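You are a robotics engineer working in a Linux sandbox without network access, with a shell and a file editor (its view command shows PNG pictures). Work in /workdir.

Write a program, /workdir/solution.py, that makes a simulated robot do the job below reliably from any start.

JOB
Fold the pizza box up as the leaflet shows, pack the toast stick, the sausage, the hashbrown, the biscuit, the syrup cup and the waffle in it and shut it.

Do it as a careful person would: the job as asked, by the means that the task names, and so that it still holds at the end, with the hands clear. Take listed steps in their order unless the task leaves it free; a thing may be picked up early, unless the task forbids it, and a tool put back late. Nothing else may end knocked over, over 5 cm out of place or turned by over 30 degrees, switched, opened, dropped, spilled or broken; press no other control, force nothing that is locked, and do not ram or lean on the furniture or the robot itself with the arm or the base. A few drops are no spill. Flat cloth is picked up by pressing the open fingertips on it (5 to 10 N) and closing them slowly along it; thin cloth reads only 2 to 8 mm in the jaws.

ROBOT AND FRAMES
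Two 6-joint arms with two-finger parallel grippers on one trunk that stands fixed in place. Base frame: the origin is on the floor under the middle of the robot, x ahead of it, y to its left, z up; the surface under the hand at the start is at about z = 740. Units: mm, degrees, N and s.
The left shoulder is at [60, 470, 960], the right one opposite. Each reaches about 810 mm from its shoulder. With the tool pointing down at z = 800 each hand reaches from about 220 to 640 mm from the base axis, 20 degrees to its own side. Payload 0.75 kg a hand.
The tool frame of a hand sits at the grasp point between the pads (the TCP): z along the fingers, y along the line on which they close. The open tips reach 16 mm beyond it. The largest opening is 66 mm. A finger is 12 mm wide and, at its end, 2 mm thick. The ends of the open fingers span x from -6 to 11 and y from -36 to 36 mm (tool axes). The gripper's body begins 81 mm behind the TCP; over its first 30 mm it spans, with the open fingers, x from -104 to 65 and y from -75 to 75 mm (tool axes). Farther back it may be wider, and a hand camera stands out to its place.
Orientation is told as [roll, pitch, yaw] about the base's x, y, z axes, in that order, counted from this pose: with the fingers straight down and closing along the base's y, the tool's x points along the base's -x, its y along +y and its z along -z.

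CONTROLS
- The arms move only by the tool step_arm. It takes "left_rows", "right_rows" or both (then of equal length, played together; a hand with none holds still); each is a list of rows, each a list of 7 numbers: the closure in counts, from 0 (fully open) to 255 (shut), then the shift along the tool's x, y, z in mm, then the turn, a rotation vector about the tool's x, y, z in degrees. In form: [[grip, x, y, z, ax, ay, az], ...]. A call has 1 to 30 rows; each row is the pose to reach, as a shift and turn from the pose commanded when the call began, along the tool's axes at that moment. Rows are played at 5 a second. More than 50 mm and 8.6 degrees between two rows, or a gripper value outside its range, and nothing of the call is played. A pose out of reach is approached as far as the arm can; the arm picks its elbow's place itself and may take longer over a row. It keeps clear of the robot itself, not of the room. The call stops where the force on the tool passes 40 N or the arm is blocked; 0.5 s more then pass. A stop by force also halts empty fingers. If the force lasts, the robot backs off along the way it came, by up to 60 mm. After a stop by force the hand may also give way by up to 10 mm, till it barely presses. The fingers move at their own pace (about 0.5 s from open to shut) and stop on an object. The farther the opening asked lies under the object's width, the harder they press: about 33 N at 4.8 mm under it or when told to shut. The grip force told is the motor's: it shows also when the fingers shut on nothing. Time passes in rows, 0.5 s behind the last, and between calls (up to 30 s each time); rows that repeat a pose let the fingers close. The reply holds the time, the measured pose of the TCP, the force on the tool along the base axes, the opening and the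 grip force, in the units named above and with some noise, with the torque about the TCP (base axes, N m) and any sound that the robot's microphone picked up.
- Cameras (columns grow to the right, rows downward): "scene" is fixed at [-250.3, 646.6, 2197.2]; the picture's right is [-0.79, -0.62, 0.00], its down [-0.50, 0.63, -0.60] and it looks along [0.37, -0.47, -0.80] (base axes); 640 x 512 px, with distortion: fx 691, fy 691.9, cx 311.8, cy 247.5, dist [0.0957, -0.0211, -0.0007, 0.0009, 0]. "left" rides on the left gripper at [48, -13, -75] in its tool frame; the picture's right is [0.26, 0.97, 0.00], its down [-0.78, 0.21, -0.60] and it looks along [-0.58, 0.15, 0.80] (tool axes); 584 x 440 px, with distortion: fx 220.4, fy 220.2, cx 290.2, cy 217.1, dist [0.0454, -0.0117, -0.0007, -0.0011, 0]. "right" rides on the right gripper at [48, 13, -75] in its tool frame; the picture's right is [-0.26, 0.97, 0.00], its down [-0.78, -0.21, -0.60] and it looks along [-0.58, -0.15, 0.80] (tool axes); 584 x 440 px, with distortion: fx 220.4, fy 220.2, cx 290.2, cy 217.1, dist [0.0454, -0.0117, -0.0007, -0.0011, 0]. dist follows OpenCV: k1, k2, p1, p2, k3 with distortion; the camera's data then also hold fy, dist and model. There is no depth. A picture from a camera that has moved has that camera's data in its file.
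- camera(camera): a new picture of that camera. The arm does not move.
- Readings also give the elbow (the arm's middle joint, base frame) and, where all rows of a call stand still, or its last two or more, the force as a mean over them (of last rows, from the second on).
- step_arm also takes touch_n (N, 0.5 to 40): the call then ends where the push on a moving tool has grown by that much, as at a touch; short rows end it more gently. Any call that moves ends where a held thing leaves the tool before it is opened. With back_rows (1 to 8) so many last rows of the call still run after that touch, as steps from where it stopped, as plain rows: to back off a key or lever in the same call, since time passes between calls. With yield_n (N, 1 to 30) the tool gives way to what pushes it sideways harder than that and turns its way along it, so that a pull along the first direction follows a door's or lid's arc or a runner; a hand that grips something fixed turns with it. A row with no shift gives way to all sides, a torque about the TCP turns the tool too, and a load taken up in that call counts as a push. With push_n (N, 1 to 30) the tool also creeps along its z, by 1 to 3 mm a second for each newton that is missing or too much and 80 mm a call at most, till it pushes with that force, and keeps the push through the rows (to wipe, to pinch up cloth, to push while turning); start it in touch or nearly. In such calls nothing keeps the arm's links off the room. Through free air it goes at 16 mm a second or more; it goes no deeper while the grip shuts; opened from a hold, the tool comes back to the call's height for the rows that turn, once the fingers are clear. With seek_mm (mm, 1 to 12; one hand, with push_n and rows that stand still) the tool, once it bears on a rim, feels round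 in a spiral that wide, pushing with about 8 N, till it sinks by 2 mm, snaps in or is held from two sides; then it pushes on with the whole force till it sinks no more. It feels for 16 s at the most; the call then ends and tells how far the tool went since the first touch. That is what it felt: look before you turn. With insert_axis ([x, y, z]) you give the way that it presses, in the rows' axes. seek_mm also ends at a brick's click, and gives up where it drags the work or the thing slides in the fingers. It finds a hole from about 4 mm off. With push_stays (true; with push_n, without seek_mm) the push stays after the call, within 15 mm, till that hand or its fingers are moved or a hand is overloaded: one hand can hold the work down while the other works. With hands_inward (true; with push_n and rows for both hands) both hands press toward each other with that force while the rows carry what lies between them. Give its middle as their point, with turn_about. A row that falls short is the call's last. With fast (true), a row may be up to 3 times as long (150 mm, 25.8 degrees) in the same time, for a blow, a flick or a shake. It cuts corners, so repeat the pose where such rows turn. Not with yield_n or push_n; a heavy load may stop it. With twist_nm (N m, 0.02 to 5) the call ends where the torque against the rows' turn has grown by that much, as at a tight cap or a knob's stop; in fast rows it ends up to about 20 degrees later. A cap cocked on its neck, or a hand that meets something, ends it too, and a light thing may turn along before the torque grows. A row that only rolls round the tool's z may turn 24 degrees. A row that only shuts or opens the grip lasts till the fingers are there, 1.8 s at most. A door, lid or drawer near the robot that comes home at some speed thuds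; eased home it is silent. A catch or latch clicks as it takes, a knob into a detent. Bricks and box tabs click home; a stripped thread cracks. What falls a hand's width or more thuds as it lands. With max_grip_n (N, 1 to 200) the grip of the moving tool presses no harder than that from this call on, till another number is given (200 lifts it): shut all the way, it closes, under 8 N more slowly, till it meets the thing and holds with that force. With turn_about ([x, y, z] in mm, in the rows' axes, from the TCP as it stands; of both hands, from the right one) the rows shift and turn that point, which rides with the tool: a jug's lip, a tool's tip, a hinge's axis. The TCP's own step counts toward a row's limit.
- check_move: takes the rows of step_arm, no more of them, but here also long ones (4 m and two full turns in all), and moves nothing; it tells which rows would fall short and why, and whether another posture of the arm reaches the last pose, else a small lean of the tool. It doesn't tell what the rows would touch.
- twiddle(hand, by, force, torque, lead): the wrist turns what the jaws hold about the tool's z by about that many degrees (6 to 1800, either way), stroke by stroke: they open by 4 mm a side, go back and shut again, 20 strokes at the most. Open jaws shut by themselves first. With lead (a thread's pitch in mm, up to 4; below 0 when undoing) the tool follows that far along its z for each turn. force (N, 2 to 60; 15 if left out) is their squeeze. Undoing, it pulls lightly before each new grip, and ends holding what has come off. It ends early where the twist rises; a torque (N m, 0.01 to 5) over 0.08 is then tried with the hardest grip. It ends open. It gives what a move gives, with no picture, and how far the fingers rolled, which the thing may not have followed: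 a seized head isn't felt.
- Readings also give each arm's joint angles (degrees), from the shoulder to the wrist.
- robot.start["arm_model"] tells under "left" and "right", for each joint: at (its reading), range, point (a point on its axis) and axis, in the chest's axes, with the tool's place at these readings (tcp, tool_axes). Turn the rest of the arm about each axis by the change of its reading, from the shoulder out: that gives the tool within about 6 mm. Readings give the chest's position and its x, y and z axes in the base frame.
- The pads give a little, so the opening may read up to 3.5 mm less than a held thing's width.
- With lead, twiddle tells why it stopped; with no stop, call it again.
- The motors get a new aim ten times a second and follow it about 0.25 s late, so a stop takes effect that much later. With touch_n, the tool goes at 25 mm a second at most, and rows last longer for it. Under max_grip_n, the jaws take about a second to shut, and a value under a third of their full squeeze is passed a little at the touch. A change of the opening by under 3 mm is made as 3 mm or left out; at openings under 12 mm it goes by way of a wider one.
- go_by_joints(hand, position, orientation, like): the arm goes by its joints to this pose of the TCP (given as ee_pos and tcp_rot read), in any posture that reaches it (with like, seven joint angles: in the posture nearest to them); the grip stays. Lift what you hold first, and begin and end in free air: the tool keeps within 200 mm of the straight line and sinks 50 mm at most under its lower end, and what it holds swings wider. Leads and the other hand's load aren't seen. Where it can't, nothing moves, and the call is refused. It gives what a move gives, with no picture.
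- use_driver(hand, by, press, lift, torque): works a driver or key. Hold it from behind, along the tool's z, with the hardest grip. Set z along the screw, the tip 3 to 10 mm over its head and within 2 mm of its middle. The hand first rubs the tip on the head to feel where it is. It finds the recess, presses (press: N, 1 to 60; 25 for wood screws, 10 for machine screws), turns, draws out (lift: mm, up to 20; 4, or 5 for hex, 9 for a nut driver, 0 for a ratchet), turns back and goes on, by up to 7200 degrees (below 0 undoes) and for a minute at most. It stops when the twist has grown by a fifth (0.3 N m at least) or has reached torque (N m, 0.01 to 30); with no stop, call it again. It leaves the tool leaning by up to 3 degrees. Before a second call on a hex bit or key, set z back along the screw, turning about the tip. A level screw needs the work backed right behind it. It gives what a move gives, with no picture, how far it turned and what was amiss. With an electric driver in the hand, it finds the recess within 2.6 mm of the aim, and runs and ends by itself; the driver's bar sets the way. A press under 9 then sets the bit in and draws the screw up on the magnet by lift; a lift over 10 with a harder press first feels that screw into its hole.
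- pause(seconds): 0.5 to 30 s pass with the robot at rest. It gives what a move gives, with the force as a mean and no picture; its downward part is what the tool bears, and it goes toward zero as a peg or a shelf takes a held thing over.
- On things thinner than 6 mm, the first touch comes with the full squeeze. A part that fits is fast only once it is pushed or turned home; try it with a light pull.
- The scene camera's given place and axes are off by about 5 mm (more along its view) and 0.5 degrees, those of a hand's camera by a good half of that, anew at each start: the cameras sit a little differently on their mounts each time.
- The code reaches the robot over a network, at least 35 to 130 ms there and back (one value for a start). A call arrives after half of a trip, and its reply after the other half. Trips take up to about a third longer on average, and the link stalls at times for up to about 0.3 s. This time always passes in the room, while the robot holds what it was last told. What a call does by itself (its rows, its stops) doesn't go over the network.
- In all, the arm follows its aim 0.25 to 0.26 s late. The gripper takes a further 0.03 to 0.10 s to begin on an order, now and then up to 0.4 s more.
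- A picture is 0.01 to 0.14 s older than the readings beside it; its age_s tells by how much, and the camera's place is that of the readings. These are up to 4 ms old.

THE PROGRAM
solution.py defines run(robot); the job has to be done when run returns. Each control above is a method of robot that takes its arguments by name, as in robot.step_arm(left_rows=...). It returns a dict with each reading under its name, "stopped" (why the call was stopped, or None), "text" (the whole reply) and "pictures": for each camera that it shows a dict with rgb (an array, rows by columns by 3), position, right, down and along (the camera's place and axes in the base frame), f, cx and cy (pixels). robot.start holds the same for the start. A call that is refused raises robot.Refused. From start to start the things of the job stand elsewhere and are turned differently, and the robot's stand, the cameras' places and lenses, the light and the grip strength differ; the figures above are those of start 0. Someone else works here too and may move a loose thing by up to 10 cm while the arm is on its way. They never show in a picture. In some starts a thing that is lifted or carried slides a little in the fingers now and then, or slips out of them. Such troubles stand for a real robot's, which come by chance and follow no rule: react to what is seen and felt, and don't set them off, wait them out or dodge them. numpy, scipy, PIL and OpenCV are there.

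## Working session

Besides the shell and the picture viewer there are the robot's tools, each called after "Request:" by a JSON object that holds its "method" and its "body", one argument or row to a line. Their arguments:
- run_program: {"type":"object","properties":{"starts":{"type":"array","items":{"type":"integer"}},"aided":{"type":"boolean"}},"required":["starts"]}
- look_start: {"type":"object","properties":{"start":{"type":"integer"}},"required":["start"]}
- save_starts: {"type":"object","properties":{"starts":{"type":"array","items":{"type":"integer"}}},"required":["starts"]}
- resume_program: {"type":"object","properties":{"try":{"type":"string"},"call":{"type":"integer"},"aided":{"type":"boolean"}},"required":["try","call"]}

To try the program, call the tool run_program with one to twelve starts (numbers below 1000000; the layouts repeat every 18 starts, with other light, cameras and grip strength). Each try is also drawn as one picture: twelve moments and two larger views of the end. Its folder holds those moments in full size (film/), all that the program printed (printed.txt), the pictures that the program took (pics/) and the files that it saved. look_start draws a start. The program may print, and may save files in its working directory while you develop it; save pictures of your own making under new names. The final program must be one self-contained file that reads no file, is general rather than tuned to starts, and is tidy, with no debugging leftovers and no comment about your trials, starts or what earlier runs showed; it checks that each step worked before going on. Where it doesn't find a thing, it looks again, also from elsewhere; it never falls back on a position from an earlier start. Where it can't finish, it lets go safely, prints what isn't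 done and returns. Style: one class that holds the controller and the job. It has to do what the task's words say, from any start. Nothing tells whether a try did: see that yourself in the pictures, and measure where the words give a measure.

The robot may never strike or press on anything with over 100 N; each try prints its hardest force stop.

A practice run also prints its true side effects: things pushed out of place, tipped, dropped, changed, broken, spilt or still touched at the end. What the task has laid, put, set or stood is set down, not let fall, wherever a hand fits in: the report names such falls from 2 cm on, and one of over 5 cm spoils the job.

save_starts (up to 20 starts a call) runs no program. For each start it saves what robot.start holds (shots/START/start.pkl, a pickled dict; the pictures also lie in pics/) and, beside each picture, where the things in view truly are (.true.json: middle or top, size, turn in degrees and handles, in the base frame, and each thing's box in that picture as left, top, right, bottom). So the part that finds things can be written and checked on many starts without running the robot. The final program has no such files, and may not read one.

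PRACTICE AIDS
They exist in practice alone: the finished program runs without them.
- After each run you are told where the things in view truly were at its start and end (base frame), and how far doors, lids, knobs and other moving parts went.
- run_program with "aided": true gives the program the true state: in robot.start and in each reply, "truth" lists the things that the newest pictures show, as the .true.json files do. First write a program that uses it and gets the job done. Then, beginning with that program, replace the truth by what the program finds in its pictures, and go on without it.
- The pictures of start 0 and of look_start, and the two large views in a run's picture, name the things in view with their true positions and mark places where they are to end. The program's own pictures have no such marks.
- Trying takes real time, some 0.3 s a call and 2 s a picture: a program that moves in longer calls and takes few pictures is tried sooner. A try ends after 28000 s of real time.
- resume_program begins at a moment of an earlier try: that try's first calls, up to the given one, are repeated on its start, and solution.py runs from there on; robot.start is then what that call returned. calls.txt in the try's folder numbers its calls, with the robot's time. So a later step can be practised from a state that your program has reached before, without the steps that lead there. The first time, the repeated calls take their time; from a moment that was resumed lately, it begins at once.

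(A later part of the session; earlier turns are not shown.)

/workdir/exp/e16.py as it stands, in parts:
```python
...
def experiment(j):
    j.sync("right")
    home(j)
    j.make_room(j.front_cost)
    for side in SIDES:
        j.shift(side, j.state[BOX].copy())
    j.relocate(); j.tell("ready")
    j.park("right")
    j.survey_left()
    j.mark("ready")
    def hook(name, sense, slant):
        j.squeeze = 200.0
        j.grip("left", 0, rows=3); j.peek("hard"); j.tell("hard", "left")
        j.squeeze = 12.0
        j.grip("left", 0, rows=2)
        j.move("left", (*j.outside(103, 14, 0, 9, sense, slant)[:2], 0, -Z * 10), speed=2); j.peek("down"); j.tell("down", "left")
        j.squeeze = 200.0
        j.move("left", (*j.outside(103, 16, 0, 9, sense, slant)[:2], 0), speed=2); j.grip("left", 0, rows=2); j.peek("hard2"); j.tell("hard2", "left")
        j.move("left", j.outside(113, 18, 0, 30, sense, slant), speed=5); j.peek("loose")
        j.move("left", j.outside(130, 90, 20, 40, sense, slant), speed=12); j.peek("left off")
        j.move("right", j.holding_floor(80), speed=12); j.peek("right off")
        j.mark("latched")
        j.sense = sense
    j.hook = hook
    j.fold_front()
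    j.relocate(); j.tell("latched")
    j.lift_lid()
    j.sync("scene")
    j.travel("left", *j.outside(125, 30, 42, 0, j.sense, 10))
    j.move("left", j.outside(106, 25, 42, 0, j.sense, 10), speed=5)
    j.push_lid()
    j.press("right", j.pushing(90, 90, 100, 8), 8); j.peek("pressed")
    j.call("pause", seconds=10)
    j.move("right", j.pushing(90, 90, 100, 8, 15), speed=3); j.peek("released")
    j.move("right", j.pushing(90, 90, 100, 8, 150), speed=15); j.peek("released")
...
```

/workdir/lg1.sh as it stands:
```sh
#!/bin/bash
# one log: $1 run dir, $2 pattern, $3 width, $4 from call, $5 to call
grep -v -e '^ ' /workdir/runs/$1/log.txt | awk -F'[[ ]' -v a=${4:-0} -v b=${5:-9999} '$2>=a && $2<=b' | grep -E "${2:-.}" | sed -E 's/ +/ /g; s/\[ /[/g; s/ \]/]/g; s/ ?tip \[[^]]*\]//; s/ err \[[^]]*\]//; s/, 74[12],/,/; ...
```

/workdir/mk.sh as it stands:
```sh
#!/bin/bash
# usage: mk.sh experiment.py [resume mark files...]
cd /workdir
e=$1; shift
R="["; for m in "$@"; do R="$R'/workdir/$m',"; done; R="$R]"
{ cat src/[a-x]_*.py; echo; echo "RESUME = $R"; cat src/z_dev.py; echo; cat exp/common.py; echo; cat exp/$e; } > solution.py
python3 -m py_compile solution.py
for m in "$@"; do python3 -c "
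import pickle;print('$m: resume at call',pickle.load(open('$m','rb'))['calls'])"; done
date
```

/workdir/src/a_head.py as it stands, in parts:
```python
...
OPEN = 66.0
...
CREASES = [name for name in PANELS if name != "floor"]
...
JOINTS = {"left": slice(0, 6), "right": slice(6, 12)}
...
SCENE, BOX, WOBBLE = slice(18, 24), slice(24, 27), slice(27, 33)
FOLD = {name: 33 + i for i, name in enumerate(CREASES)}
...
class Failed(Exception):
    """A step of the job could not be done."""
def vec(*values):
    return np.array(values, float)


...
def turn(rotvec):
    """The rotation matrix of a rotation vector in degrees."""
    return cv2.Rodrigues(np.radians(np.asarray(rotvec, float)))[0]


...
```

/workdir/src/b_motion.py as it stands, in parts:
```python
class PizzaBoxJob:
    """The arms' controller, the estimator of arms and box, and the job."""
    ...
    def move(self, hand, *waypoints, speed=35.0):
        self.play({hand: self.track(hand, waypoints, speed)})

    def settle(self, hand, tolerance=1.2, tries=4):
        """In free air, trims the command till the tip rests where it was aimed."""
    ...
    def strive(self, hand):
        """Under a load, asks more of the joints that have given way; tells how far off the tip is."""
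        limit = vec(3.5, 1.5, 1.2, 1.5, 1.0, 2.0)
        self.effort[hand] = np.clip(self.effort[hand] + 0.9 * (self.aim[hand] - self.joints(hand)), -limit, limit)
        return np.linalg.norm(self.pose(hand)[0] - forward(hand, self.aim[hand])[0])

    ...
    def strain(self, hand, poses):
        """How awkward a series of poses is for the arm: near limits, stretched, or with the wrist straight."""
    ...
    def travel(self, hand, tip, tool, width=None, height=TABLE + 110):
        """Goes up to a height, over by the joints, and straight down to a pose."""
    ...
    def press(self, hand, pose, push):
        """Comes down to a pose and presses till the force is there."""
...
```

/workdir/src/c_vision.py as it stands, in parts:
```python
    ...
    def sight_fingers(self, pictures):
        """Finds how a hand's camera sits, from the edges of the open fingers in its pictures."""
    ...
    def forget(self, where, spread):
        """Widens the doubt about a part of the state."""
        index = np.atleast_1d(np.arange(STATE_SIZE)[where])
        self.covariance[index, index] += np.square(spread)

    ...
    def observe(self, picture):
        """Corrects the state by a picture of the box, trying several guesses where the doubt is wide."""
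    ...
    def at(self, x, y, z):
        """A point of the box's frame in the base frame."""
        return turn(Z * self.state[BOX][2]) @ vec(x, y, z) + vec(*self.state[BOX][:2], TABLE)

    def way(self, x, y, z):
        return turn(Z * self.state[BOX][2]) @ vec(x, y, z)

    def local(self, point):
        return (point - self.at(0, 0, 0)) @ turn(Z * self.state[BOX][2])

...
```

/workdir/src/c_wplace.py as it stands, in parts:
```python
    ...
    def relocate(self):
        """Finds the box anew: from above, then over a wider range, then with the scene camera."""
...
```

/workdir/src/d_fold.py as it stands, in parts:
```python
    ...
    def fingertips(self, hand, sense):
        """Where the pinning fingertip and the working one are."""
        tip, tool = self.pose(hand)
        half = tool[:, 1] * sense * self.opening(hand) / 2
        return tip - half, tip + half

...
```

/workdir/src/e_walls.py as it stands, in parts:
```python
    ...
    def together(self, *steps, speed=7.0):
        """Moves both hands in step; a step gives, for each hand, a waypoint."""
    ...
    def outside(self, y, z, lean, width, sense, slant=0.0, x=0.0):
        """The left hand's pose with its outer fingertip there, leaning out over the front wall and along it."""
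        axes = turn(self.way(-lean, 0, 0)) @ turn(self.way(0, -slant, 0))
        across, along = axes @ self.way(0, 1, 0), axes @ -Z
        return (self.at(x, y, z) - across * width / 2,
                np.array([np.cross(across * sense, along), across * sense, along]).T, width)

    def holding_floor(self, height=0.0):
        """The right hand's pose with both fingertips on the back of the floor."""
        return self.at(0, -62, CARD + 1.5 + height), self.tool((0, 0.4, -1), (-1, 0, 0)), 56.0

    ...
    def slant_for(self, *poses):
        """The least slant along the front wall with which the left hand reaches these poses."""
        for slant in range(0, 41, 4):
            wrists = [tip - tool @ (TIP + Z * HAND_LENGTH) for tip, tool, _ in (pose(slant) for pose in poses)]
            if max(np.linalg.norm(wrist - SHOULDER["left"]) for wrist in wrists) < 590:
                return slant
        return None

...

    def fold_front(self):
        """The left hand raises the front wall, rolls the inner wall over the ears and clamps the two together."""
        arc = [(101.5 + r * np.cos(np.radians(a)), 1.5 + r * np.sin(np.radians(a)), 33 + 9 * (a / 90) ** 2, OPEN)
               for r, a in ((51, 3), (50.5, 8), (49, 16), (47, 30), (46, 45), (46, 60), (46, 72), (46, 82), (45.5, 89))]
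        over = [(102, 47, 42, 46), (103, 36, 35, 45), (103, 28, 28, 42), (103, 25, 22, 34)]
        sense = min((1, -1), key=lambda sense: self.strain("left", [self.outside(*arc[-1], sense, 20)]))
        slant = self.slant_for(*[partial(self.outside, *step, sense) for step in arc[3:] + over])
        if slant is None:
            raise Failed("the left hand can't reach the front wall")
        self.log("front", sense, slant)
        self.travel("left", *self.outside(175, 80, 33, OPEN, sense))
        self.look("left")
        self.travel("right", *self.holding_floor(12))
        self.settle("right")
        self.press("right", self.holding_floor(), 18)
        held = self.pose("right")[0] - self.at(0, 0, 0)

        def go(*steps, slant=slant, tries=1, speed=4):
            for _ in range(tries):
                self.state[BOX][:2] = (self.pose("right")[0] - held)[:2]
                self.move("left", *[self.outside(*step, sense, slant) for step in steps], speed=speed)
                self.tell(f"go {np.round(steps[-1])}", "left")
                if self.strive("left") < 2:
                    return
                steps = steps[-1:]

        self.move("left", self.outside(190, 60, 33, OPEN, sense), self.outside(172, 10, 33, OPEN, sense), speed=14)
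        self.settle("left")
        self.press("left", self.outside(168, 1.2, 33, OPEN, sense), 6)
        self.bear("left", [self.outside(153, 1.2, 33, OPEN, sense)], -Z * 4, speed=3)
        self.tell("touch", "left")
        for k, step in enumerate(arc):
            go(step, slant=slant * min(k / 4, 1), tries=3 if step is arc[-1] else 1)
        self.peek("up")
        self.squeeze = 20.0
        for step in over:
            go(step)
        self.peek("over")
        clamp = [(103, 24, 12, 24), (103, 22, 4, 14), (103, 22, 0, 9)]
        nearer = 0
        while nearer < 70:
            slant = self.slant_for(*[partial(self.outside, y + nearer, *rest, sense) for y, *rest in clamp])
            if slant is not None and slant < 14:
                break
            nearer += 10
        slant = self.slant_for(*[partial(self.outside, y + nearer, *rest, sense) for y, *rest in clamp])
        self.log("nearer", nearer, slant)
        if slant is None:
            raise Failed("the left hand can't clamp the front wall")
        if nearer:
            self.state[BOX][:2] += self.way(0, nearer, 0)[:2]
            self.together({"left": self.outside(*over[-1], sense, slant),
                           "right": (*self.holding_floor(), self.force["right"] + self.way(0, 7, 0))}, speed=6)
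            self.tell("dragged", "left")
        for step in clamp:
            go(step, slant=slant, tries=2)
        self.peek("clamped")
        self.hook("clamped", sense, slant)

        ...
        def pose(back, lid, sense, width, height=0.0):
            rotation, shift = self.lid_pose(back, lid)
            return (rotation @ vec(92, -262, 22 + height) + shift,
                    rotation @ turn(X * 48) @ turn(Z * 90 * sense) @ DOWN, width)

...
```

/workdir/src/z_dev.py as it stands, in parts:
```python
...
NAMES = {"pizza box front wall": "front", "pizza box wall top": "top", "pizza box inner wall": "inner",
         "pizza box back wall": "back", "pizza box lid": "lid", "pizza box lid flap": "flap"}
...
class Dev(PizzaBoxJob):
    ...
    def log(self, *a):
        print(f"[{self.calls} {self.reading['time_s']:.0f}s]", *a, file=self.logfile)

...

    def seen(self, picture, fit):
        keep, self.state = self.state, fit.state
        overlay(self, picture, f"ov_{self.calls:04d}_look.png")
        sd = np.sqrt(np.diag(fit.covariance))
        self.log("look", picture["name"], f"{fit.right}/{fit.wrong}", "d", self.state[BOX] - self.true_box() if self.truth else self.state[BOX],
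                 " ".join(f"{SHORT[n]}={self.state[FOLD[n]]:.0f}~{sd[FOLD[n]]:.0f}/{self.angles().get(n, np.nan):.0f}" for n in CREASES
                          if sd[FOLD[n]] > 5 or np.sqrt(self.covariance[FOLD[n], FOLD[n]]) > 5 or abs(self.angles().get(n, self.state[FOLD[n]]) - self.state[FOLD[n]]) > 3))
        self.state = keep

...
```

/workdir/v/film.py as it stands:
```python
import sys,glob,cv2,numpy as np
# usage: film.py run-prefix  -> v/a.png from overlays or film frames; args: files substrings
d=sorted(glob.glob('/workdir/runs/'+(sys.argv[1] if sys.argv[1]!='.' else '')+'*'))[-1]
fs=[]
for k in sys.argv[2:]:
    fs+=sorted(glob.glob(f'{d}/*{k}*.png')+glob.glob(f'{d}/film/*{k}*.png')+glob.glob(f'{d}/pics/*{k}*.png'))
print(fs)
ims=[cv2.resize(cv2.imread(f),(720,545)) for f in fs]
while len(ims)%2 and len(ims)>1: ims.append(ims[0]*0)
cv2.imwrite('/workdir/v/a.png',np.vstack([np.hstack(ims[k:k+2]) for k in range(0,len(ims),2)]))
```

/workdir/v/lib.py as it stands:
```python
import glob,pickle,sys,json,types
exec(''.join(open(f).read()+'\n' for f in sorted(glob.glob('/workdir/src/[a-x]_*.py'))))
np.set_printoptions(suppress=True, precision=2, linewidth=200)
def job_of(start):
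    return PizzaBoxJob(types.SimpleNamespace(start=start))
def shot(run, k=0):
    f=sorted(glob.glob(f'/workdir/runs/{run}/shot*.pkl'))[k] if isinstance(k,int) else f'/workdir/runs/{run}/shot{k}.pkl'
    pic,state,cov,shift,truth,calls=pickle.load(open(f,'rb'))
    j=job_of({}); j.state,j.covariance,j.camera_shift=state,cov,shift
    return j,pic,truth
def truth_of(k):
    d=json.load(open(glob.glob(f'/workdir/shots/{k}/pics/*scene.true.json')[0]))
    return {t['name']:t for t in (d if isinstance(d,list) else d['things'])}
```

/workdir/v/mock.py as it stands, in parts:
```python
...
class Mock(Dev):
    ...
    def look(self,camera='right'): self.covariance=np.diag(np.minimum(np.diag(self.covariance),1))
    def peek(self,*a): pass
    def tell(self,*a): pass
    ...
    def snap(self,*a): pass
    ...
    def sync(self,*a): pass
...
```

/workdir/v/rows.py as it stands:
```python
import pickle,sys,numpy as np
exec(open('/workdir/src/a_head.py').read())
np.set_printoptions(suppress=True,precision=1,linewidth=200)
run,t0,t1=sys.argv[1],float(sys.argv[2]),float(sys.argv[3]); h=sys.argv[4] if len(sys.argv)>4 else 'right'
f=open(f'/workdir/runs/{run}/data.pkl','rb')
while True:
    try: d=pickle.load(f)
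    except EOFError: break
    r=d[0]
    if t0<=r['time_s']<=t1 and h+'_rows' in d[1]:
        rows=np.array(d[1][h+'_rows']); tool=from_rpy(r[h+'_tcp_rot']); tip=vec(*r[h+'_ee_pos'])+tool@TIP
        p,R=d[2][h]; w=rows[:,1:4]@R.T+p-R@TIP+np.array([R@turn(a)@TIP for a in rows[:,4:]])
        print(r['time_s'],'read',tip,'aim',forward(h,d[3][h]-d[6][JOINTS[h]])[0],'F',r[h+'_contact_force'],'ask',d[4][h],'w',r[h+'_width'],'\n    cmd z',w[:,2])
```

View /workdir/v/a.png

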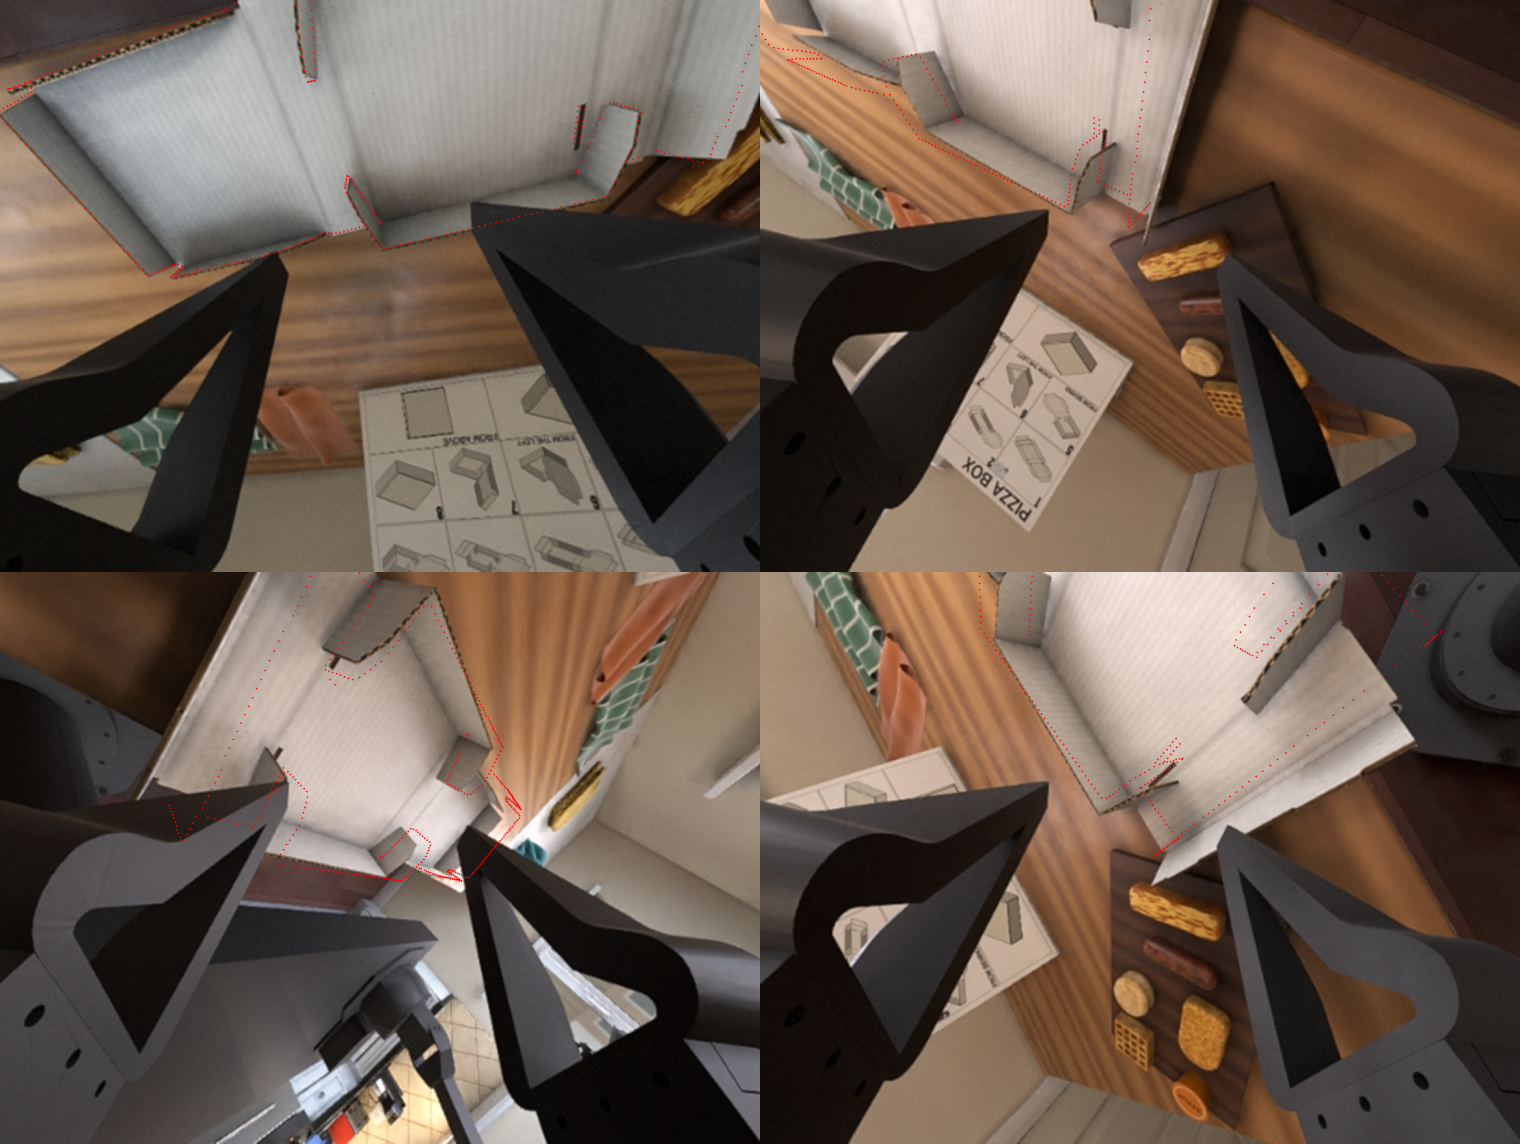

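```bash
cd /workdir && cat > v/t11.py <<'E'
exec(open('/workdir/v/lib.py').read())
exec(open('/workdir/src/z_dev.py').read().split('class Dev')[0])
def seen(self,p,fit): print('   ',fit.right,fit.wrong,fit.state[BOX],fit.state[JOINTS['left']],fit.state[WOBBLE])
PizzaBoxJob.seen=seen
j,p,t=shot('052_start12','0535')
print({n:round(j.state[FOLD[n]]) for n in CREASES})
for n,a in t.items():
    if n in NAMES: j.state[FOLD[NAMES[n]]]=a['now']; j.forget(FOLD[NAMES[n]],1)
pics=[shot('052_start12','%04d'%k)[1] for k in (526,528,530,532,535)]
j.sight_fingers(pics); print(j.camera_shift)
for k in (0,4,1,2,3):
    try: j.observe(pics[k])
    except Failed: print('failed')
E
python3 v/t11.py
```

```text
{'front': 0, 'top': 27, 'inner': 60, 'back': 0, 'lid': 0, 'flap': 96, 'far': 86, 'far front ear': 78, 'far back ear': 74, 'far wing': 102, 'near': 89, 'near front ear': 91, 'near back ear': 72, 'near wing': 100}
{'left': array([ 6.7, -0.7, -2.8]), 'right': array([-0.9,  1.9,  5. ])}
    75 8 [ 355.  -127.2    4.5] [-0.1 -0.1 -0.1  1.1 -0.6  4.1] [-0. -0.  0.  0. -0.  0.]
    93 1 [ 354.6 -127.2    4.6] [ 0.8 -0.2 -0.1  0.4 -0.5  5.6] [-0.3  0.1 -0.1  0.   0.1 -0.1]
    98 0 [ 355.  -127.5    4.5] [ 0.8 -0.2  0.   0.2 -0.7  5.5] [-0.1  0.3  0.   0.  -0.  -0.1]
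    89 8 [ 355.3 -127.7    4.5] [ 1.  -0.3  0.1 -0.1 -0.7  5.8] [-0.4 -0.   0.1 -0.   0.1 -0. ]
    114 0 [ 355.9 -128.2    4.4] [ 1.1 -0.4  0.1 -0.4 -0.7  6.1] [-0.6 -0.1 -0.  -0.   0.1  0. ]
```

```bash
cd /workdir && python3 - <<'E'
s=open('src/z_dev.py').read()
s=s.replace("""    def seen(self, picture, fit):""","""    def observe(self, picture, *a, **k):
        if getattr(self, "cheat", False):
            for n, t in self.truth.items():
                if n in NAMES:
                    i = FOLD[NAMES[n]]
                    self.state[i] = t["now"]; self.covariance[i, :] = self.covariance[:, i] = 0; self.covariance[i, i] = 0.5
        return super().observe(picture, *a, **k)

    def seen(self, picture, fit):""")
open('src/z_dev.py','w').write(s)
s=open('exp/e16.py').read()
s=s.replace('    j.sync("right")\n','    j.sync("right"); j.cheat = True\n')
s=s.replace("    j.relocate(); j.tell(\"latched\")\n","    j.snap('scene'); j.forget(BOX, [5, 5, 2]); j.relocate(); j.tell(\"latched\")\n")
open('exp/e16.py','w').write(s)
E
./mk.sh e16.py runs/050_start12/mark_flap.pkl && python3 v/mock.py runs/050_start12/mark_flap.pkl
```

```text
runs/050_start12/mark_flap.pkl: resume at call 483
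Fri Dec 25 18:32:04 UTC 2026
calls 579 time 1272
```

Request:
{"method": "resume_program", "body": {
  "try": "050_start12",
  "call": 483,
  "aided": true
}}

```text
start 12: the program ran to its end; ended at 1190 s after 64 calls; force stops 1, the hardest at 40 N; side effects: go box is still touched; picture: runs/053_start12/film.png
truly, at the start (base frame, mm): pizza box middle [543.0, -251.0, 741.0], turned -175.0 degrees; toast stick middle [453.0, 91.0, 762.0], turned -35.0 degrees; pizza box inside top [543.0, -253.0, 743.0], turned -175.0 degrees; sausage middle [481.0, 145.0, 762.0], turned -40.0 degrees; hashbrown middle [501.0, 230.0, 760.0], turned 51.0 degrees; biscuit middle [573.0, 176.0, 764.0], turned -37.0 degrees; syrup cup middle [558.0, 306.0, 763.0], turned -37.0 degrees; waffle middle [625.0, 246.0, 760.0], turned -34.0 degrees; pizza box right front ear middle [410.0, -134.0, 741.0], turned to -0.0 degrees (shut 90.0, open 0.0); serving board middle [522.0, 183.0, 746.0], turned -37.0 degrees; pizza box inner wall middle [528.0, -64.0, 741.0], turned to -0.0 degrees (shut 90.0, open 0.0); pizza box wall top middle [531.0, -94.0, 741.0], turned to -0.0 degrees (shut 90.0, open 0.0); pizza box front wall middle [533.0, -123.0, 741.0], turned to -0.0 degrees (shut 90.0, open 0.0); pizza box right side middle [420.0, -261.0, 741.0], turned to 0.0 degrees (shut 90.0, open 0.0); pizza box left front ear middle [656.0, -114.0, 741.0], turned to -0.0 degrees (shut 90.0, open 0.0); pizza box right back ear middle [431.0, -388.0, 741.0], turned to 0.0 degrees (shut 90.0, open 0.0)
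truly, at the end (base frame, mm): pizza box middle [360.0, -141.0, 741.0], turned 179.0 degrees; toast stick middle [453.0, 91.0, 762.0], turned -35.0 degrees; pizza box inside top [360.0, -143.0, 743.0], turned 179.0 degrees; sausage middle [481.0, 145.0, 762.0], turned -40.0 degrees; hashbrown middle [501.0, 230.0, 760.0], turned 51.0 degrees; biscuit middle [573.0, 176.0, 764.0], turned -37.0 degrees; syrup cup middle [558.0, 306.0, 763.0], turned -37.0 degrees; waffle middle [625.0, 246.0, 760.0], turned -34.0 degrees; pizza box inner wall middle [363.0, 29.0, 769.0], turned to 43.9 degrees (shut 90.0, open 0.0); pizza box wall top middle [363.0, 17.0, 743.0], turned to 24.4 degrees (shut 90.0, open 0.0); pizza box front wall middle [362.0, -13.0, 742.0], turned to 0.3 degrees (shut 90.0, open 0.0); pizza box back wall middle [358.0, -269.0, 742.0], turned to 0.1 degrees (shut 90.0, open 0.0); pizza box left front ear middle [431.0, -38.0, 770.0], turned to 77.3 degrees (shut 90.0, open 0.0); pizza box left back ear middle [428.0, -249.0, 770.0], turned to 73.8 degrees (shut 90.0, open 0.0); pizza box right back ear middle [286.0, -247.0, 771.0], turned to 71.9 degrees (shut 90.0, open 0.0); pizza box right front ear middle [290.0, -35.0, 771.0], turned to 77.4 degrees (shut 90.0, open 0.0)
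truly, parts that move: pizza box right front ear turns from 90 (shut) to 0 (open) degrees: -0 at the start, -0 to 77.4 on the way, 77.4 at the end; pizza box inner wall turns from 90 (shut) to 0 (open) degrees: -0 at the start, -0 to 75.7 on the way, 43.9 at the end; pizza box wall top turns from 90 (shut) to 0 (open) degrees: -0 at the start, -0 to 27.9 on the way, 24.4 at the end; pizza box front wall turns from 90 (shut) to 0 (open) degrees: -0 at the start, -0 to 2.4 on the way, 0.3 at the end; pizza box right side turns from 90 (shut) to 0 (open) degrees: 0 at the start, 0 to 90 on the way, 83 at the end; pizza box left front ear turns from 90 (shut) to 0 (open) degrees: -0 at the start, -0 to 77.3 on the way, 77.3 at the end; pizza box right back ear turns from 90 (shut) to 0 (open) degrees: 0 at the start, 0 to 72 on the way, 71.9 at the end; pizza box lid flap turns from 90 (shut) to 0 (open) degrees: 96.7 at the start, 96.5 to 96.7 on the way, 96.5 at the end
on the tool passed its limit at 40 N (the readings are from after the stop); the commanded pose is now the measured one
```

```bash
cd /workdir; ./lg1.sh 053_start12 . 200 523; grep -A30 Traceback runs/053_start12/log.txt | tail -6
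```

```text
523 look right 153/0 d [-7.1 -0.7 0.1] 
523 ready w 63.5 gf 0.1 F [2. 1.8 -0.3] (360,-141,-1) near=83 FFE=77 NBE=72 FW=102 FBE=74 far=86
535 look left 77/11 d [-5.9 -1.5 -0.2] 
535 look left 103/2 d [-5.9 -1.4 -0.1] 
535 look left 86/16 d [-5.4 -1.9 -0.2] 
535 look left 107/0 d [-4.6 -2.4 -0.4] 
535 look left 117/0 d [-4.5 -2.5 -0.4] 
535 MARK ready call 535
535 front 1 0
537 look left 86/0 d [-3.7 -3.3 -0.5] 
546 NOTE [stopped in row 6 (left hand): the force on the tool passed its limit at 40 N (the readings are from after the stop); 
547 Traceback (most recent call last):
547 MARK end call 547
                 ~~~~~~~~~^^^^^^^
  File "solution.py", line 376, in send
    raise Failed("the arm stopped short: " + (stop or "out of reach"))
<run_path>.Failed: the arm stopped short: stopped in row 6 (left hand): the force on the tool passed its limit at 40 N (the readings are from after the stop); the commanded pose is now the measured one

[547 1190s] MARK end call 547
```

```bash
cd /workdir && python3 v/rows.py 053_start12 1175 1195 left; python3 v/film.py 053 0537_look; ls runs/053_start12/film
```

```text
1184.1 read [366.2   7.2 767.9] aim [364.7   6.2 767.5] F [1.2, -0.7, 0.1] ask [0. 0. 0.] w 66.0 
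    cmd z [830.  820.  813.  800.5 788.  775.5 775.5 780.3]
1185.3 read [364.6   6.7 766.7] aim [364.7   6.2 767.5] F [1.1, -0.5, -0.6] ask [0. 0. 0.] w 66.0 
    cmd z [778.  778.  780.3]
1187.3 read [364.7   2.7 760. ] aim [364.7   2.2 758.7] F [-0.1, 1.5, 3.3] ask [-0. -0. -6.] w 66.0 
    cmd z [771.1 766.7 771.6 767.3 762.9 762.9 762.9]
1189.0 read [367.8  -0.5 759.8] aim [364.6 -12.5 758.5] F [1.4, -1.2, 0.1] ask [ 0.   0.  -6.2] w 66.0 
    cmd z [754.8 755.3 755.8 756.3 756.9 756.9 762.7]
['/workdir/runs/053_start12/ov_0537_look.png']
00_1033s.png
01_1033s.png
02_1089s.png
03_1089s.png
04_1089s.png
05_1089s.png
06_1149s.png
07_1149s.png
08_1149s.png
09_1149s.png
10_1190s.png
11_1190s.png
```

View /workdir/runs/053_start12/film.png

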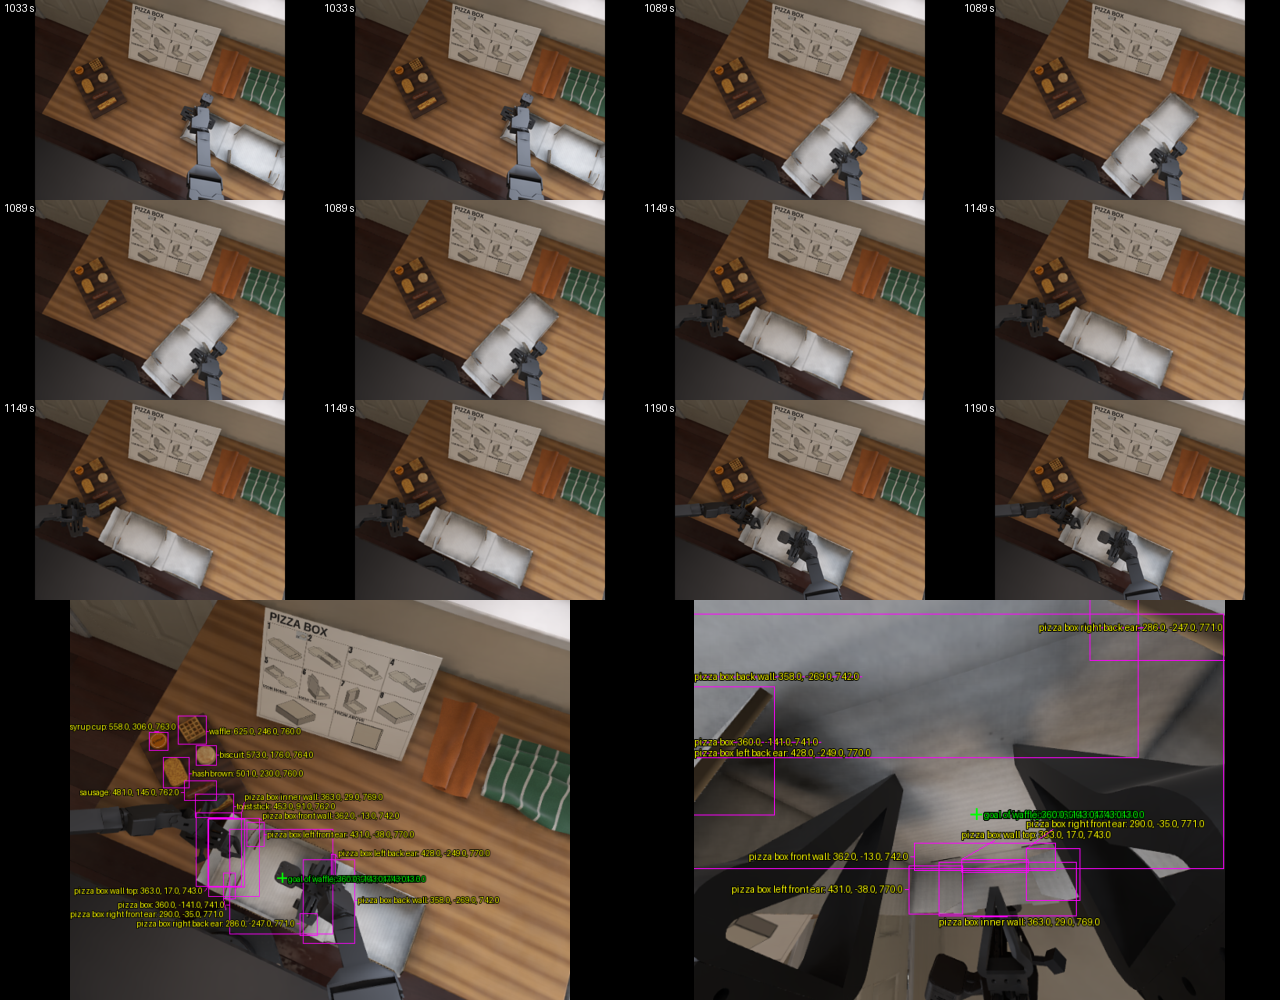

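```bash
cd /workdir && python3 - <<'E'
s=open('src/e_walls.py').read()
a=s.index("    def fold_front(self):"); b=s.index("        self.peek(\"up\")")
new='''    def fold_front(self):
        """The left hand raises the front wall, rolls the inner wall over the ears and clamps the two together."""
        def arc(radius, angle):
            a = np.radians(angle)
            return 101.5 + radius * np.cos(a), 1.5 + radius * np.sin(a), 33 + 9 * (angle / 90) ** 2, OPEN

        rise = [arc(*place) for place in ((49, 16), (47, 30), (46, 45), (46, 60), (46, 72), (46, 82), (45.5, 89))]
        over = [(102, 47, 42, 46), (103, 36, 35, 45), (103, 28, 28, 42), (103, 25, 22, 34)]
        sense = min((1, -1), key=lambda sense: self.strain("left", [self.outside(*rise[-1], sense, 20)]))
        slant = self.slant_for(*[partial(self.outside, *step, sense) for step in rise + over])
        if slant is None:
            raise Failed("the left hand can't reach the front wall")
        self.log("front", sense, slant)
        self.travel("left", *self.outside(175, 80, 33, OPEN, sense))
        self.look("left")
        self.travel("right", *self.holding_floor(12))
        self.settle("right")
        self.press("right", self.holding_floor(), 18)
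        held = self.pose("right")[0] - self.at(0, 0, 0)

        def fingertip():
            """Where the outer fingertip is from the wall's crease; the box is where the right hand holds it."""
            self.state[BOX][:2] = (self.pose("right")[0] - held)[:2]
            return self.local(self.fingertips("left", sense)[1])[1:] - [101.5, 1.5]

        def go(*steps, slant=slant, tries=1, speed=4):
            for _ in range(tries):
                fingertip()
                self.move("left", *[self.outside(*step, sense, slant) for step in steps], speed=speed)
                self.tell(f"go {np.round(steps[-1])}", "left")
                if self.strive("left") < 2:
                    return
                steps = steps[-1:]

        def slip_under():
            for y in np.arange(165, 149, -3.0):
                self.move("left", (*self.outside(y, low, 33, OPEN, sense), -Z), speed=3)
                self.tell(f"feel {y} {fingertip()}", "left")
                if fingertip()[0] + 101.5 > y + 3.5:
                    return False
            return True

        self.move("left", self.outside(190, 60, 33, OPEN, sense), self.outside(174, 10, 33, OPEN, sense), speed=14)
        self.settle("left")
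        self.press("left", self.outside(171, 1.2, 33, OPEN, sense), 7)
        low = fingertip()[1] + 2
        for count in range(4):
            self.move("left", self.outside(169, low + 0.5, 33, OPEN, sense), speed=4)
            if slip_under():
                break
            for angles in ((0, 2, 4, 7), (10, 14, 18), (23, 28, 33), (38, 43, 48)):
                radius = np.linalg.norm(fingertip())
                self.move("left", *[(*self.outside(*arc(radius, a), sense), turn(self.way(a, 0, 0)) @ self.way(0, -7, 2))
                                    for a in angles], speed=5)
                self.peek(f"lift {angles[-1]} r {radius:.1f}")
                self.tell(f"lift {fingertip()}", "left")
            self.move("left", *[self.outside(*arc(*place), sense) for place in ((64, 35), (68, 20), (69, 6))], speed=6)
        else:
            raise Failed("the front wall doesn't come up")
        for k, step in enumerate(rise):
            go(step, slant=slant * min((k + 1) / 3, 1), tries=3 if step is rise[-1] else 1)
'''
s=s[:a]+new+s[b:]
open('src/e_walls.py','w').write(s)
E
./mk.sh e16.py runs/050_start12/mark_flap.pkl && python3 v/mock.py runs/050_start12/mark_flap.pkl
```

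```text
runs/050_start12/mark_flap.pkl: resume at call 483
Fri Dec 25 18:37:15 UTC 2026
calls 583 time 1277
```

Request:
{"method": "resume_program", "body": {
  "try": "050_start12",
  "call": 483,
  "aided": true
}}

```text
start 12: the program ran to its end; ended at 1237 s after 93 calls; force stops 1, the hardest at 40 N; side effects: go box is still touched; go box front is still touched; go box inner is still touched; picture: runs/054_start12/film.png
truly, at the start (base frame, mm): pizza box middle [543.0, -251.0, 741.0], turned -175.0 degrees; toast stick middle [453.0, 91.0, 762.0], turned -35.0 degrees; pizza box inside top [543.0, -253.0, 743.0], turned -175.0 degrees; sausage middle [481.0, 145.0, 762.0], turned -40.0 degrees; hashbrown middle [501.0, 230.0, 760.0], turned 51.0 degrees; biscuit middle [573.0, 176.0, 764.0], turned -37.0 degrees; syrup cup middle [558.0, 306.0, 763.0], turned -37.0 degrees; waffle middle [625.0, 246.0, 760.0], turned -34.0 degrees; pizza box right front ear middle [410.0, -134.0, 741.0], turned to -0.0 degrees (shut 90.0, open 0.0); serving board middle [522.0, 183.0, 746.0], turned -37.0 degrees; pizza box inner wall middle [528.0, -64.0, 741.0], turned to -0.0 degrees (shut 90.0, open 0.0); pizza box wall top middle [531.0, -94.0, 741.0], turned to -0.0 degrees (shut 90.0, open 0.0); pizza box front wall middle [533.0, -123.0, 741.0], turned to -0.0 degrees (shut 90.0, open 0.0); pizza box right side middle [420.0, -261.0, 741.0], turned to 0.0 degrees (shut 90.0, open 0.0); pizza box left front ear middle [656.0, -114.0, 741.0], turned to -0.0 degrees (shut 90.0, open 0.0); pizza box right back ear middle [431.0, -388.0, 741.0], turned to 0.0 degrees (shut 90.0, open 0.0)
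truly, at the end (base frame, mm): pizza box middle [362.0, -142.0, 741.0], turned 178.0 degrees; toast stick middle [453.0, 91.0, 762.0], turned -35.0 degrees; pizza box inside top [362.0, -144.0, 743.0], turned 178.0 degrees; sausage middle [481.0, 145.0, 762.0], turned -40.0 degrees; hashbrown middle [501.0, 230.0, 760.0], turned 51.0 degrees; biscuit middle [573.0, 176.0, 764.0], turned -37.0 degrees; syrup cup middle [558.0, 306.0, 763.0], turned -37.0 degrees; waffle middle [625.0, 246.0, 760.0], turned -34.0 degrees; pizza box wall top middle [365.0, -42.0, 798.0], turned to 21.8 degrees (shut 90.0, open 0.0); pizza box inner wall middle [364.0, -66.0, 788.0], turned to 97.5 degrees (shut 90.0, open 0.0); pizza box front wall middle [365.0, -41.0, 768.0], turned to 89.5 degrees (shut 90.0, open 0.0); pizza box back wall middle [358.0, -271.0, 741.0], turned to 0.0 degrees (shut 90.0, open 0.0); pizza box left front ear middle [436.0, -47.0, 772.0], turned to 90.4 degrees (shut 90.0, open 0.0); pizza box right front ear middle [293.0, -43.0, 772.0], turned to 90.4 degrees (shut 90.0, open 0.0); pizza box left back ear middle [431.0, -251.0, 772.0], turned to 73.8 degrees (shut 90.0, open 0.0); pizza box right back ear middle [286.0, -248.0, 772.0], turned to 71.8 degrees (shut 90.0, open 0.0)
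truly, parts that move: pizza box right front ear turns from 90 (shut) to 0 (open) degrees: -0 at the start, -0 to 106.3 on the way, 90.4 at the end; pizza box inner wall turns from 90 (shut) to 0 (open) degrees: -0 at the start, -0 to 97.5 on the way, 97.5 at the end; pizza box wall top turns from 90 (shut) to 0 (open) degrees: -0 at the start, -0 to 27.8 on the way, 21.8 at the end; pizza box front wall turns from 90 (shut) to 0 (open) degrees: -0 at the start, -0 to 93.1 on the way, 89.5 at the end; pizza box right side turns from 90 (shut) to 0 (open) degrees: 0 at the start, 0 to 89.8 on the way, 82.9 at the end; pizza box left front ear turns from 90 (shut) to 0 (open) degrees: -0 at the start, -0 to 110.1 on the way, 90.4 at the end; pizza box right back ear turns from 90 (shut) to 0 (open) degrees: 0 at the start, 0 to 72 on the way, 71.8 at the end; pizza box lid flap turns from 90 (shut) to 0 (open) degrees: 96.7 at the start, 96.5 to 96.7 on the way, 96.5 at the end
on the tool passed its limit at 40 N (the readings are from after the stop); the commanded pose is now the measured one
```

```bash
cd /workdir; grep -v '^ ' runs/054_start12/log.txt | awk -F'[[ ]' '$2>=537' | sed -E 's/ +/ /g; s/\[ /[/g; s/ \]/]/g; s/, 74[12],/,/; s/, 0\)/)/; s/the commanded pose.*//; s/^\[([0-9]+) [0-9]+s\]/\1/; s/, /,/g; s/ box / /; s/ (NBE|FBE|FW|NW|flap)=[0-9]+//g' | cut -c1-190; grep -A30 Traceback runs/054_start12/log.txt | tail -6
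```

```text
537 look left 81/0 d [-3.9 -2.8 -0.5] 
546 feel 165.0 [63.9 0.5] tip [-0.4 137.7 19.9] err [-0.4 0.3 -0.7] w 66.0 gf 0.0 F [-1.3 2.5 3.6] (360,-140,-1) NFE=77 inner=44 top=24 FFE=77
547 feel 162.0 [62.2 0.7] tip [0.4 136. 20.1] err [0.4 1.6 -0.5] w 66.0 gf 0.0 F [-0.4 0.2 0.5] (360,-140,-1) NFE=77 inner=44 top=24 FFE=77
548 feel 159.0 [59.2 0.7] tip [0.7 133. 20.1] err [0.7 1.7 -0.5] w 66.0 gf 0.0 F [0.2 0.5 0.2] (360,-140,-1) NFE=77 inner=44 top=24 FFE=77
549 feel 156.0 [58.5 0.7] tip [2.8 132.3 20.1] err [2.8 3.9 -0.5] w 66.0 gf 0.0 F [-1.1 3. 1.5] (360,-140,-1) NFE=77 inner=44 top=24 front=2 FFE=77
550 lift 7 r 58.5 tip [1.1 -62.5 4.2] err [1.1 -0.7 -0.3] w 56.7 gf 0.0 F [-0.3 -2. 21.3] (360,-140,-1) NFE=77 inner=44 top=24 front=7 FFE=77
550 lift [57.4 6.1] tip [2.4 131.2 25.6] err [2.4 -0.8 -1.] w 66.0 gf 0.4 F [1.2 6.6 -2.1] (360,-140,-1) NFE=77 inner=44 top=24 front=7 FFE=77
551 lift 18 r 57.7 tip [1. -62.4 4.2] err [1. -0.7 -0.3] w 56.7 gf 0.0 F [-1.6 -2.2 21.5] (360,-140,-1) NFE=77 inner=44 top=24 front=14 FFE=77
551 lift [55.9 13.2] tip [1.8 129.7 32.8] err [1.7 0.9 -4.7] w 66.0 gf 0.0 F [3.1 2.6 -2.6] (360,-140,-1) NFE=77 inner=44 top=24 front=14 FFE=77
552 lift 33 r 57.4 tip [1.1 -62.5 4.3] err [1. -0.8 -0.2] w 56.7 gf 0.1 F [-1.3 -2.8 20.6] (360,-140,-1) NFE=77 inner=44 top=24 front=26 FFE=77
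552 lift [51.3 24.9] tip [0.8 125.3 44.7] err [0.8 2.8 -6.7] w 66.0 gf 0.0 F [1.5 5.1 -1.4] (360,-140,-1) NFE=77 inner=44 top=24 front=26 FFE=77
553 lift 48 r 57.0 tip [1.1 -62.4 4.3] err [1. -0.8 -0.2] w 56.7 gf 0.1 F [-0.9 -1.5 20.4] (360,-140,-1) NFE=78 inner=44 top=24 front=40 FFE=79
553 lift [41.6 33.6] tip [0.5 116. 54.] err [0.5 3.2 -9.1] w 66.0 gf 0.0 F [1.2 4.1 0.9] (360,-140,-1) NFE=78 inner=44 top=24 front=40 FFE=79
556 feel 165.0 [64.9 0.6] tip [1. 138.7 20.1] err [1. 1.4 -0.5] w 66.0 gf 0.0 F [-0.8 1.1 0.5] (360,-140,-1) NFE=78 inner=44 top=24 front=17 FFE=79
557 feel 162.0 [60.6 0.6] tip [0.8 134.4 20.1] err [0.8 0.2 -0.5] w 66.0 gf 0.1 F [-0.1 0.2 0.2] (360,-140,-1) NFE=78 inner=44 top=24 front=17 FFE=79
558 feel 159.0 [58.7 0.9] tip [1.1 132.6 20.4] err [1.1 1.2 -0.2] w 66.0 gf 0.1 F [0.4 0.1 0.4] (360,-140,-1) NFE=78 inner=44 top=24 front=17 FFE=79
559 feel 156.0 [55.8 0.6] tip [0.4 129.6 20.1] err [0.4 1.4 -0.5] w 66.0 gf 0.0 F [0.9 -0.3 0.3] (360,-140,-1) NFE=78 inner=44 top=24 front=17 FFE=79
560 feel 153.0 [53.1 1.2] tip [-0.2 126.9 20.6] err [-0.2 1.6 0.] w 66.0 gf 0.0 F [-0.6 1. 0.] (360,-140,-1) NFE=78 inner=44 top=24 front=17 FFE=79
561 feel 150.0 [50.5 0.5] tip [-0. 124.3 19.9] err [-0. 2. -0.7] w 66.0 gf 0.0 F [-0.7 1.5 1.] (360,-140,-1) NFE=78 inner=44 top=24 front=17 FFE=79
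562 go [149. 15. 33. 66.] tip [-0.8 122.4 29.] err [-0.8 1.4 -4.1] w 66.0 gf 0.1 F [1.4 -1.3 -1.4] (360,-140,-1) NFE=78 inner=44 top=24 front=18 FFE=79
563 go [142. 25. 34. 66.] tip [0.9 115.9 40.7] err [0.9 1.1 -2.7] w 66.0 gf 0.1 F [2.1 -0.3 -2.3] (360,-140,-1) NFE=78 inner=44 top=24 front=32 FFE=79
564 go [134. 34. 35. 66.] tip [1.7 108.7 49.6] err [1.7 1.6 -3.5] w 66.0 gf 0.0 F [2.4 0.5 -1.9] (360,-140,-1) NFE=78 inner=44 top=24 front=44 FFE=79
565 go [124. 41. 37. 66.] tip [1.5 102. 56.8] err [1.5 3.8 -4.4] w 66.0 gf 0.2 F [-0.1 2.5 -5.2] (360,-140,-1) NFE=80 inner=44 top=24 front=54 FFE=82
566 go [116. 45. 39. 66.] tip [1.1 91. 65.8] err [1.1 1. -0.1] w 66.0 gf 0.0 F [0.5 2.2 -3.8] (360,-140,-1) NFE=85 inner=44 top=24 front=73 FFE=86
567 go [108. 47. 40. 66.] tip [0.7 82.2 73.3] err [0.7 -0.6 4.8] w 66.0 gf 0.1 F [-0.8 3.2 -2.7] (360,-140,-1) NFE=89 inner=44 top=24 front=86 FFE=89
568 go [102. 47. 42. 66.] tip [1. 76.4 75.3] err [1. -1.3 6.3] w 66.0 gf 0.1 F [-1.4 5.7 0.] (360,-140,-1) NFE=104 inner=44 top=24 front=93 FFE=107
569 go [102. 47. 42. 66.] tip [2.2 76. 74.6] err [2.2 -1.7 5.6] w 66.0 gf 0.1 F [0.4 3.5 1.8] (360,-140,-1) NFE=106 inner=44 top=24 front=93 FFE=110
570 go [102. 47. 42. 66.] tip [2.3 77.4 71.5] err [2.3 -0.3 2.5] w 66.0 gf 0.1 F [0.3 4.8 1.9] (360,-140,-1) NFE=99 inner=44 top=24 front=92 FFE=101
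570 up tip [1.1 -62.4 4.2] err [1.2 -1.1 -0.3] w 56.7 gf 0.1 F [-1.9 -0.8 21.5] (360,-140,-1) NFE=99 inner=44 top=24 front=92 FFE=101
571 go [102 47 42 46] tip [-0.2 86. 61.2] err [-0.2 1.1 -1.2] w 46.2 gf 1.4 F [-0.3 4.1 0.9] (360,-140,-1) NFE=94 inner=44 top=24 front=91 FFE=93
572 go [103 36 35 45] tip [-0.2 83.8 50.1] err [-0.2 -0.8 1.2] w 46.2 gf 0.6 F [1. 2.8 4.2] (360,-140,-1) NFE=95 inner=63 top=25 front=91 FFE=95
573 go [103 28 28 42] tip [0.3 83.1 46.6] err [0.3 -1.3 8.7] w 43.4 gf 8.4 F [-3.3 10.1 10.5] (360,-141,-1) NFE=93 inner=77 top=22 front=91 FFE=94
574 go [103 25 22 34] tip [1.9 83.9 43.7] err [1.9 -3.4 12.3] w 37.8 gf 15.1 F [-7.5 15. 22.3] (361,-142,-1) NFE=92 inner=91 top=18 front=91 FFE=92
574 over tip [1.8 -63.6 4.] err [2.1 -2.5 -0.5] w 56.7 gf 0.0 F [-1.4 -2.9 22.6] (361,-142,-1) NFE=92 inner=91 top=18 front=91 FFE=92
574 nearer 0 4
575 NOTE ['stopped in row 3 (left hand): the force on the tool passed its limit at 40 N (the readings are from after the stop); 
576 Traceback (most recent call last):
<run_path>.Failed: the arm stopped short: stopped in row 3 (left hand): the force on the tool passed its limit at 40 N (the readings are from after the stop); 
576 MARK end call 576
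                 ~~~~~~~~~^^^^^^^
  File "solution.py", line 376, in send
    raise Failed("the arm stopped short: " + (stop or "out of reach"))
<run_path>.Failed: the arm stopped short: stopped in row 3 (left hand): the force on the tool passed its limit at 40 N (the readings are from after the stop); the commanded pose is now the measured one

[576 1237s] MARK end call 576
```

```bash
cd /workdir && python3 - <<'E'
s=open('src/e_walls.py').read()
s=s.replace('''        rise = [arc(*place) for place in ((49, 16), (47, 30), (46, 45), (46, 60), (46, 72), (46, 82), (45.5, 89))]
        over = [(102, 47, 42, 46), (103, 36, 35, 45), (103, 28, 28, 42), (103, 25, 22, 34)]
''','''        def rolled(angle):
            """The step that holds the inner wall that far below the level, with the outer fingertip at rest."""
            a = np.radians(angle)
            inner = vec(98.5, 61) - vec(3.8, 6.4) * angle / 90 + vec(-np.cos(a), -np.sin(a)) * 32 + vec(-np.sin(a), np.cos(a)) * 1.5
            dy, dz = inner - [103.5, 23]
            return 103.5, 23, np.degrees(np.arctan2(dz, -dy)), np.hypot(dy, dz)

        rise = [arc(*place) for place in ((49, 16), (46, 30), (42, 45), (37, 58), (31, 68), (26, 76))] + [(104, 23, 46, OPEN)]
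        over = [rolled(angle) for angle in (0, 15, 30, 45)]
''')
a=s.index("        for k, step in enumerate(rise):"); b=s.index("        nearer = 0")
s=s[:a]+'''        for k, step in enumerate(rise):
            go(step, slant=slant * min((k + 1) / 3, 1), tries=2 if step is rise[-1] else 1)
        self.peek("up")
        self.squeeze = 14.0
        for step in over:
            go(step, tries=0)
        self.peek("over")
        clamp = [rolled(angle) for angle in (56, 67, 78, 90)]
'''+s[b:]
s=s.replace('''            for _ in range(tries):
                fingertip()
                self.move("left", *[self.outside(*step, sense, slant) for step in steps], speed=speed)
                self.tell(f"go {np.round(steps[-1])}", "left")
                if self.strive("left") < 2:''','''            for _ in range(max(tries, 1)):
                fingertip()
                self.move("left", *[self.outside(*step, sense, slant) for step in steps], speed=speed)
                self.tell(f"go {np.round(steps[-1])} {fingertip() + [101.5, 1.5]}", "left")
                if not tries or self.strive("left") < 2:''')
s=s.replace("            go(step, slant=slant, tries=2)","            go(step, slant=slant, tries=0)")
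open('src/e_walls.py','w').write(s)
s=open('exp/e16.py').read()
s=s.replace("outside(103, 14, 0, 9,","outside(103.5, 17, 0, 9,").replace("outside(103, 16, 0, 9,","outside(103.5, 19, 0, 9,")
open('exp/e16.py','w').write(s)
E
cat > lg2.sh <<'E'
#!/bin/bash
# lg2.sh rundir from [to] [drop-pattern] [width]
grep -v '^ ' /workdir/runs/$1/log.txt | awk -F'[[ ]' -v a=${2:-0} -v b=${3:-9999} '$2>=a && $2<=b' | sed -E "s/ +/ /g; s/\[ /[/g; s/ \]/]/g; s/, 74[12],/,/; s/, 0\)/)/; s/the commanded pose.*//; s/^\[([0-9]+) [0-9]+s\]/\1/; s/, /,/g; s/ box / /; s/ (${4:-NBE|FBE|FW|NW|flap})=[0-9]+//g; s/ tip \[[^]]*\]//" | cut -c1-${5:-170}
grep -A40 Traceback /workdir/runs/$1/log.txt | grep -E 'line|Error|Failed' | tail -5 | cut -c1-150
E
chmod +x lg2.sh; ./mk.sh e16.py runs/050_start12/mark_flap.pkl && python3 v/mock.py runs/050_start12/mark_flap.pkl
```

```text
runs/050_start12/mark_flap.pkl: resume at call 483
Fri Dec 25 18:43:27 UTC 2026
Traceback (most recent call last):
  File "/workdir/v/mock.py", line 31, in <module>
    try: experiment(j)
         ~~~~~~~~~~^^^
  File "<string>", line 1590, in experiment
  File "<string>", line 1263, in fold_front
  File "<string>", line 404, in move
  File "<string>", line 398, in track
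Failed: the left hand can't reach [341.  24. 768.]

calls 521 time 1145
```

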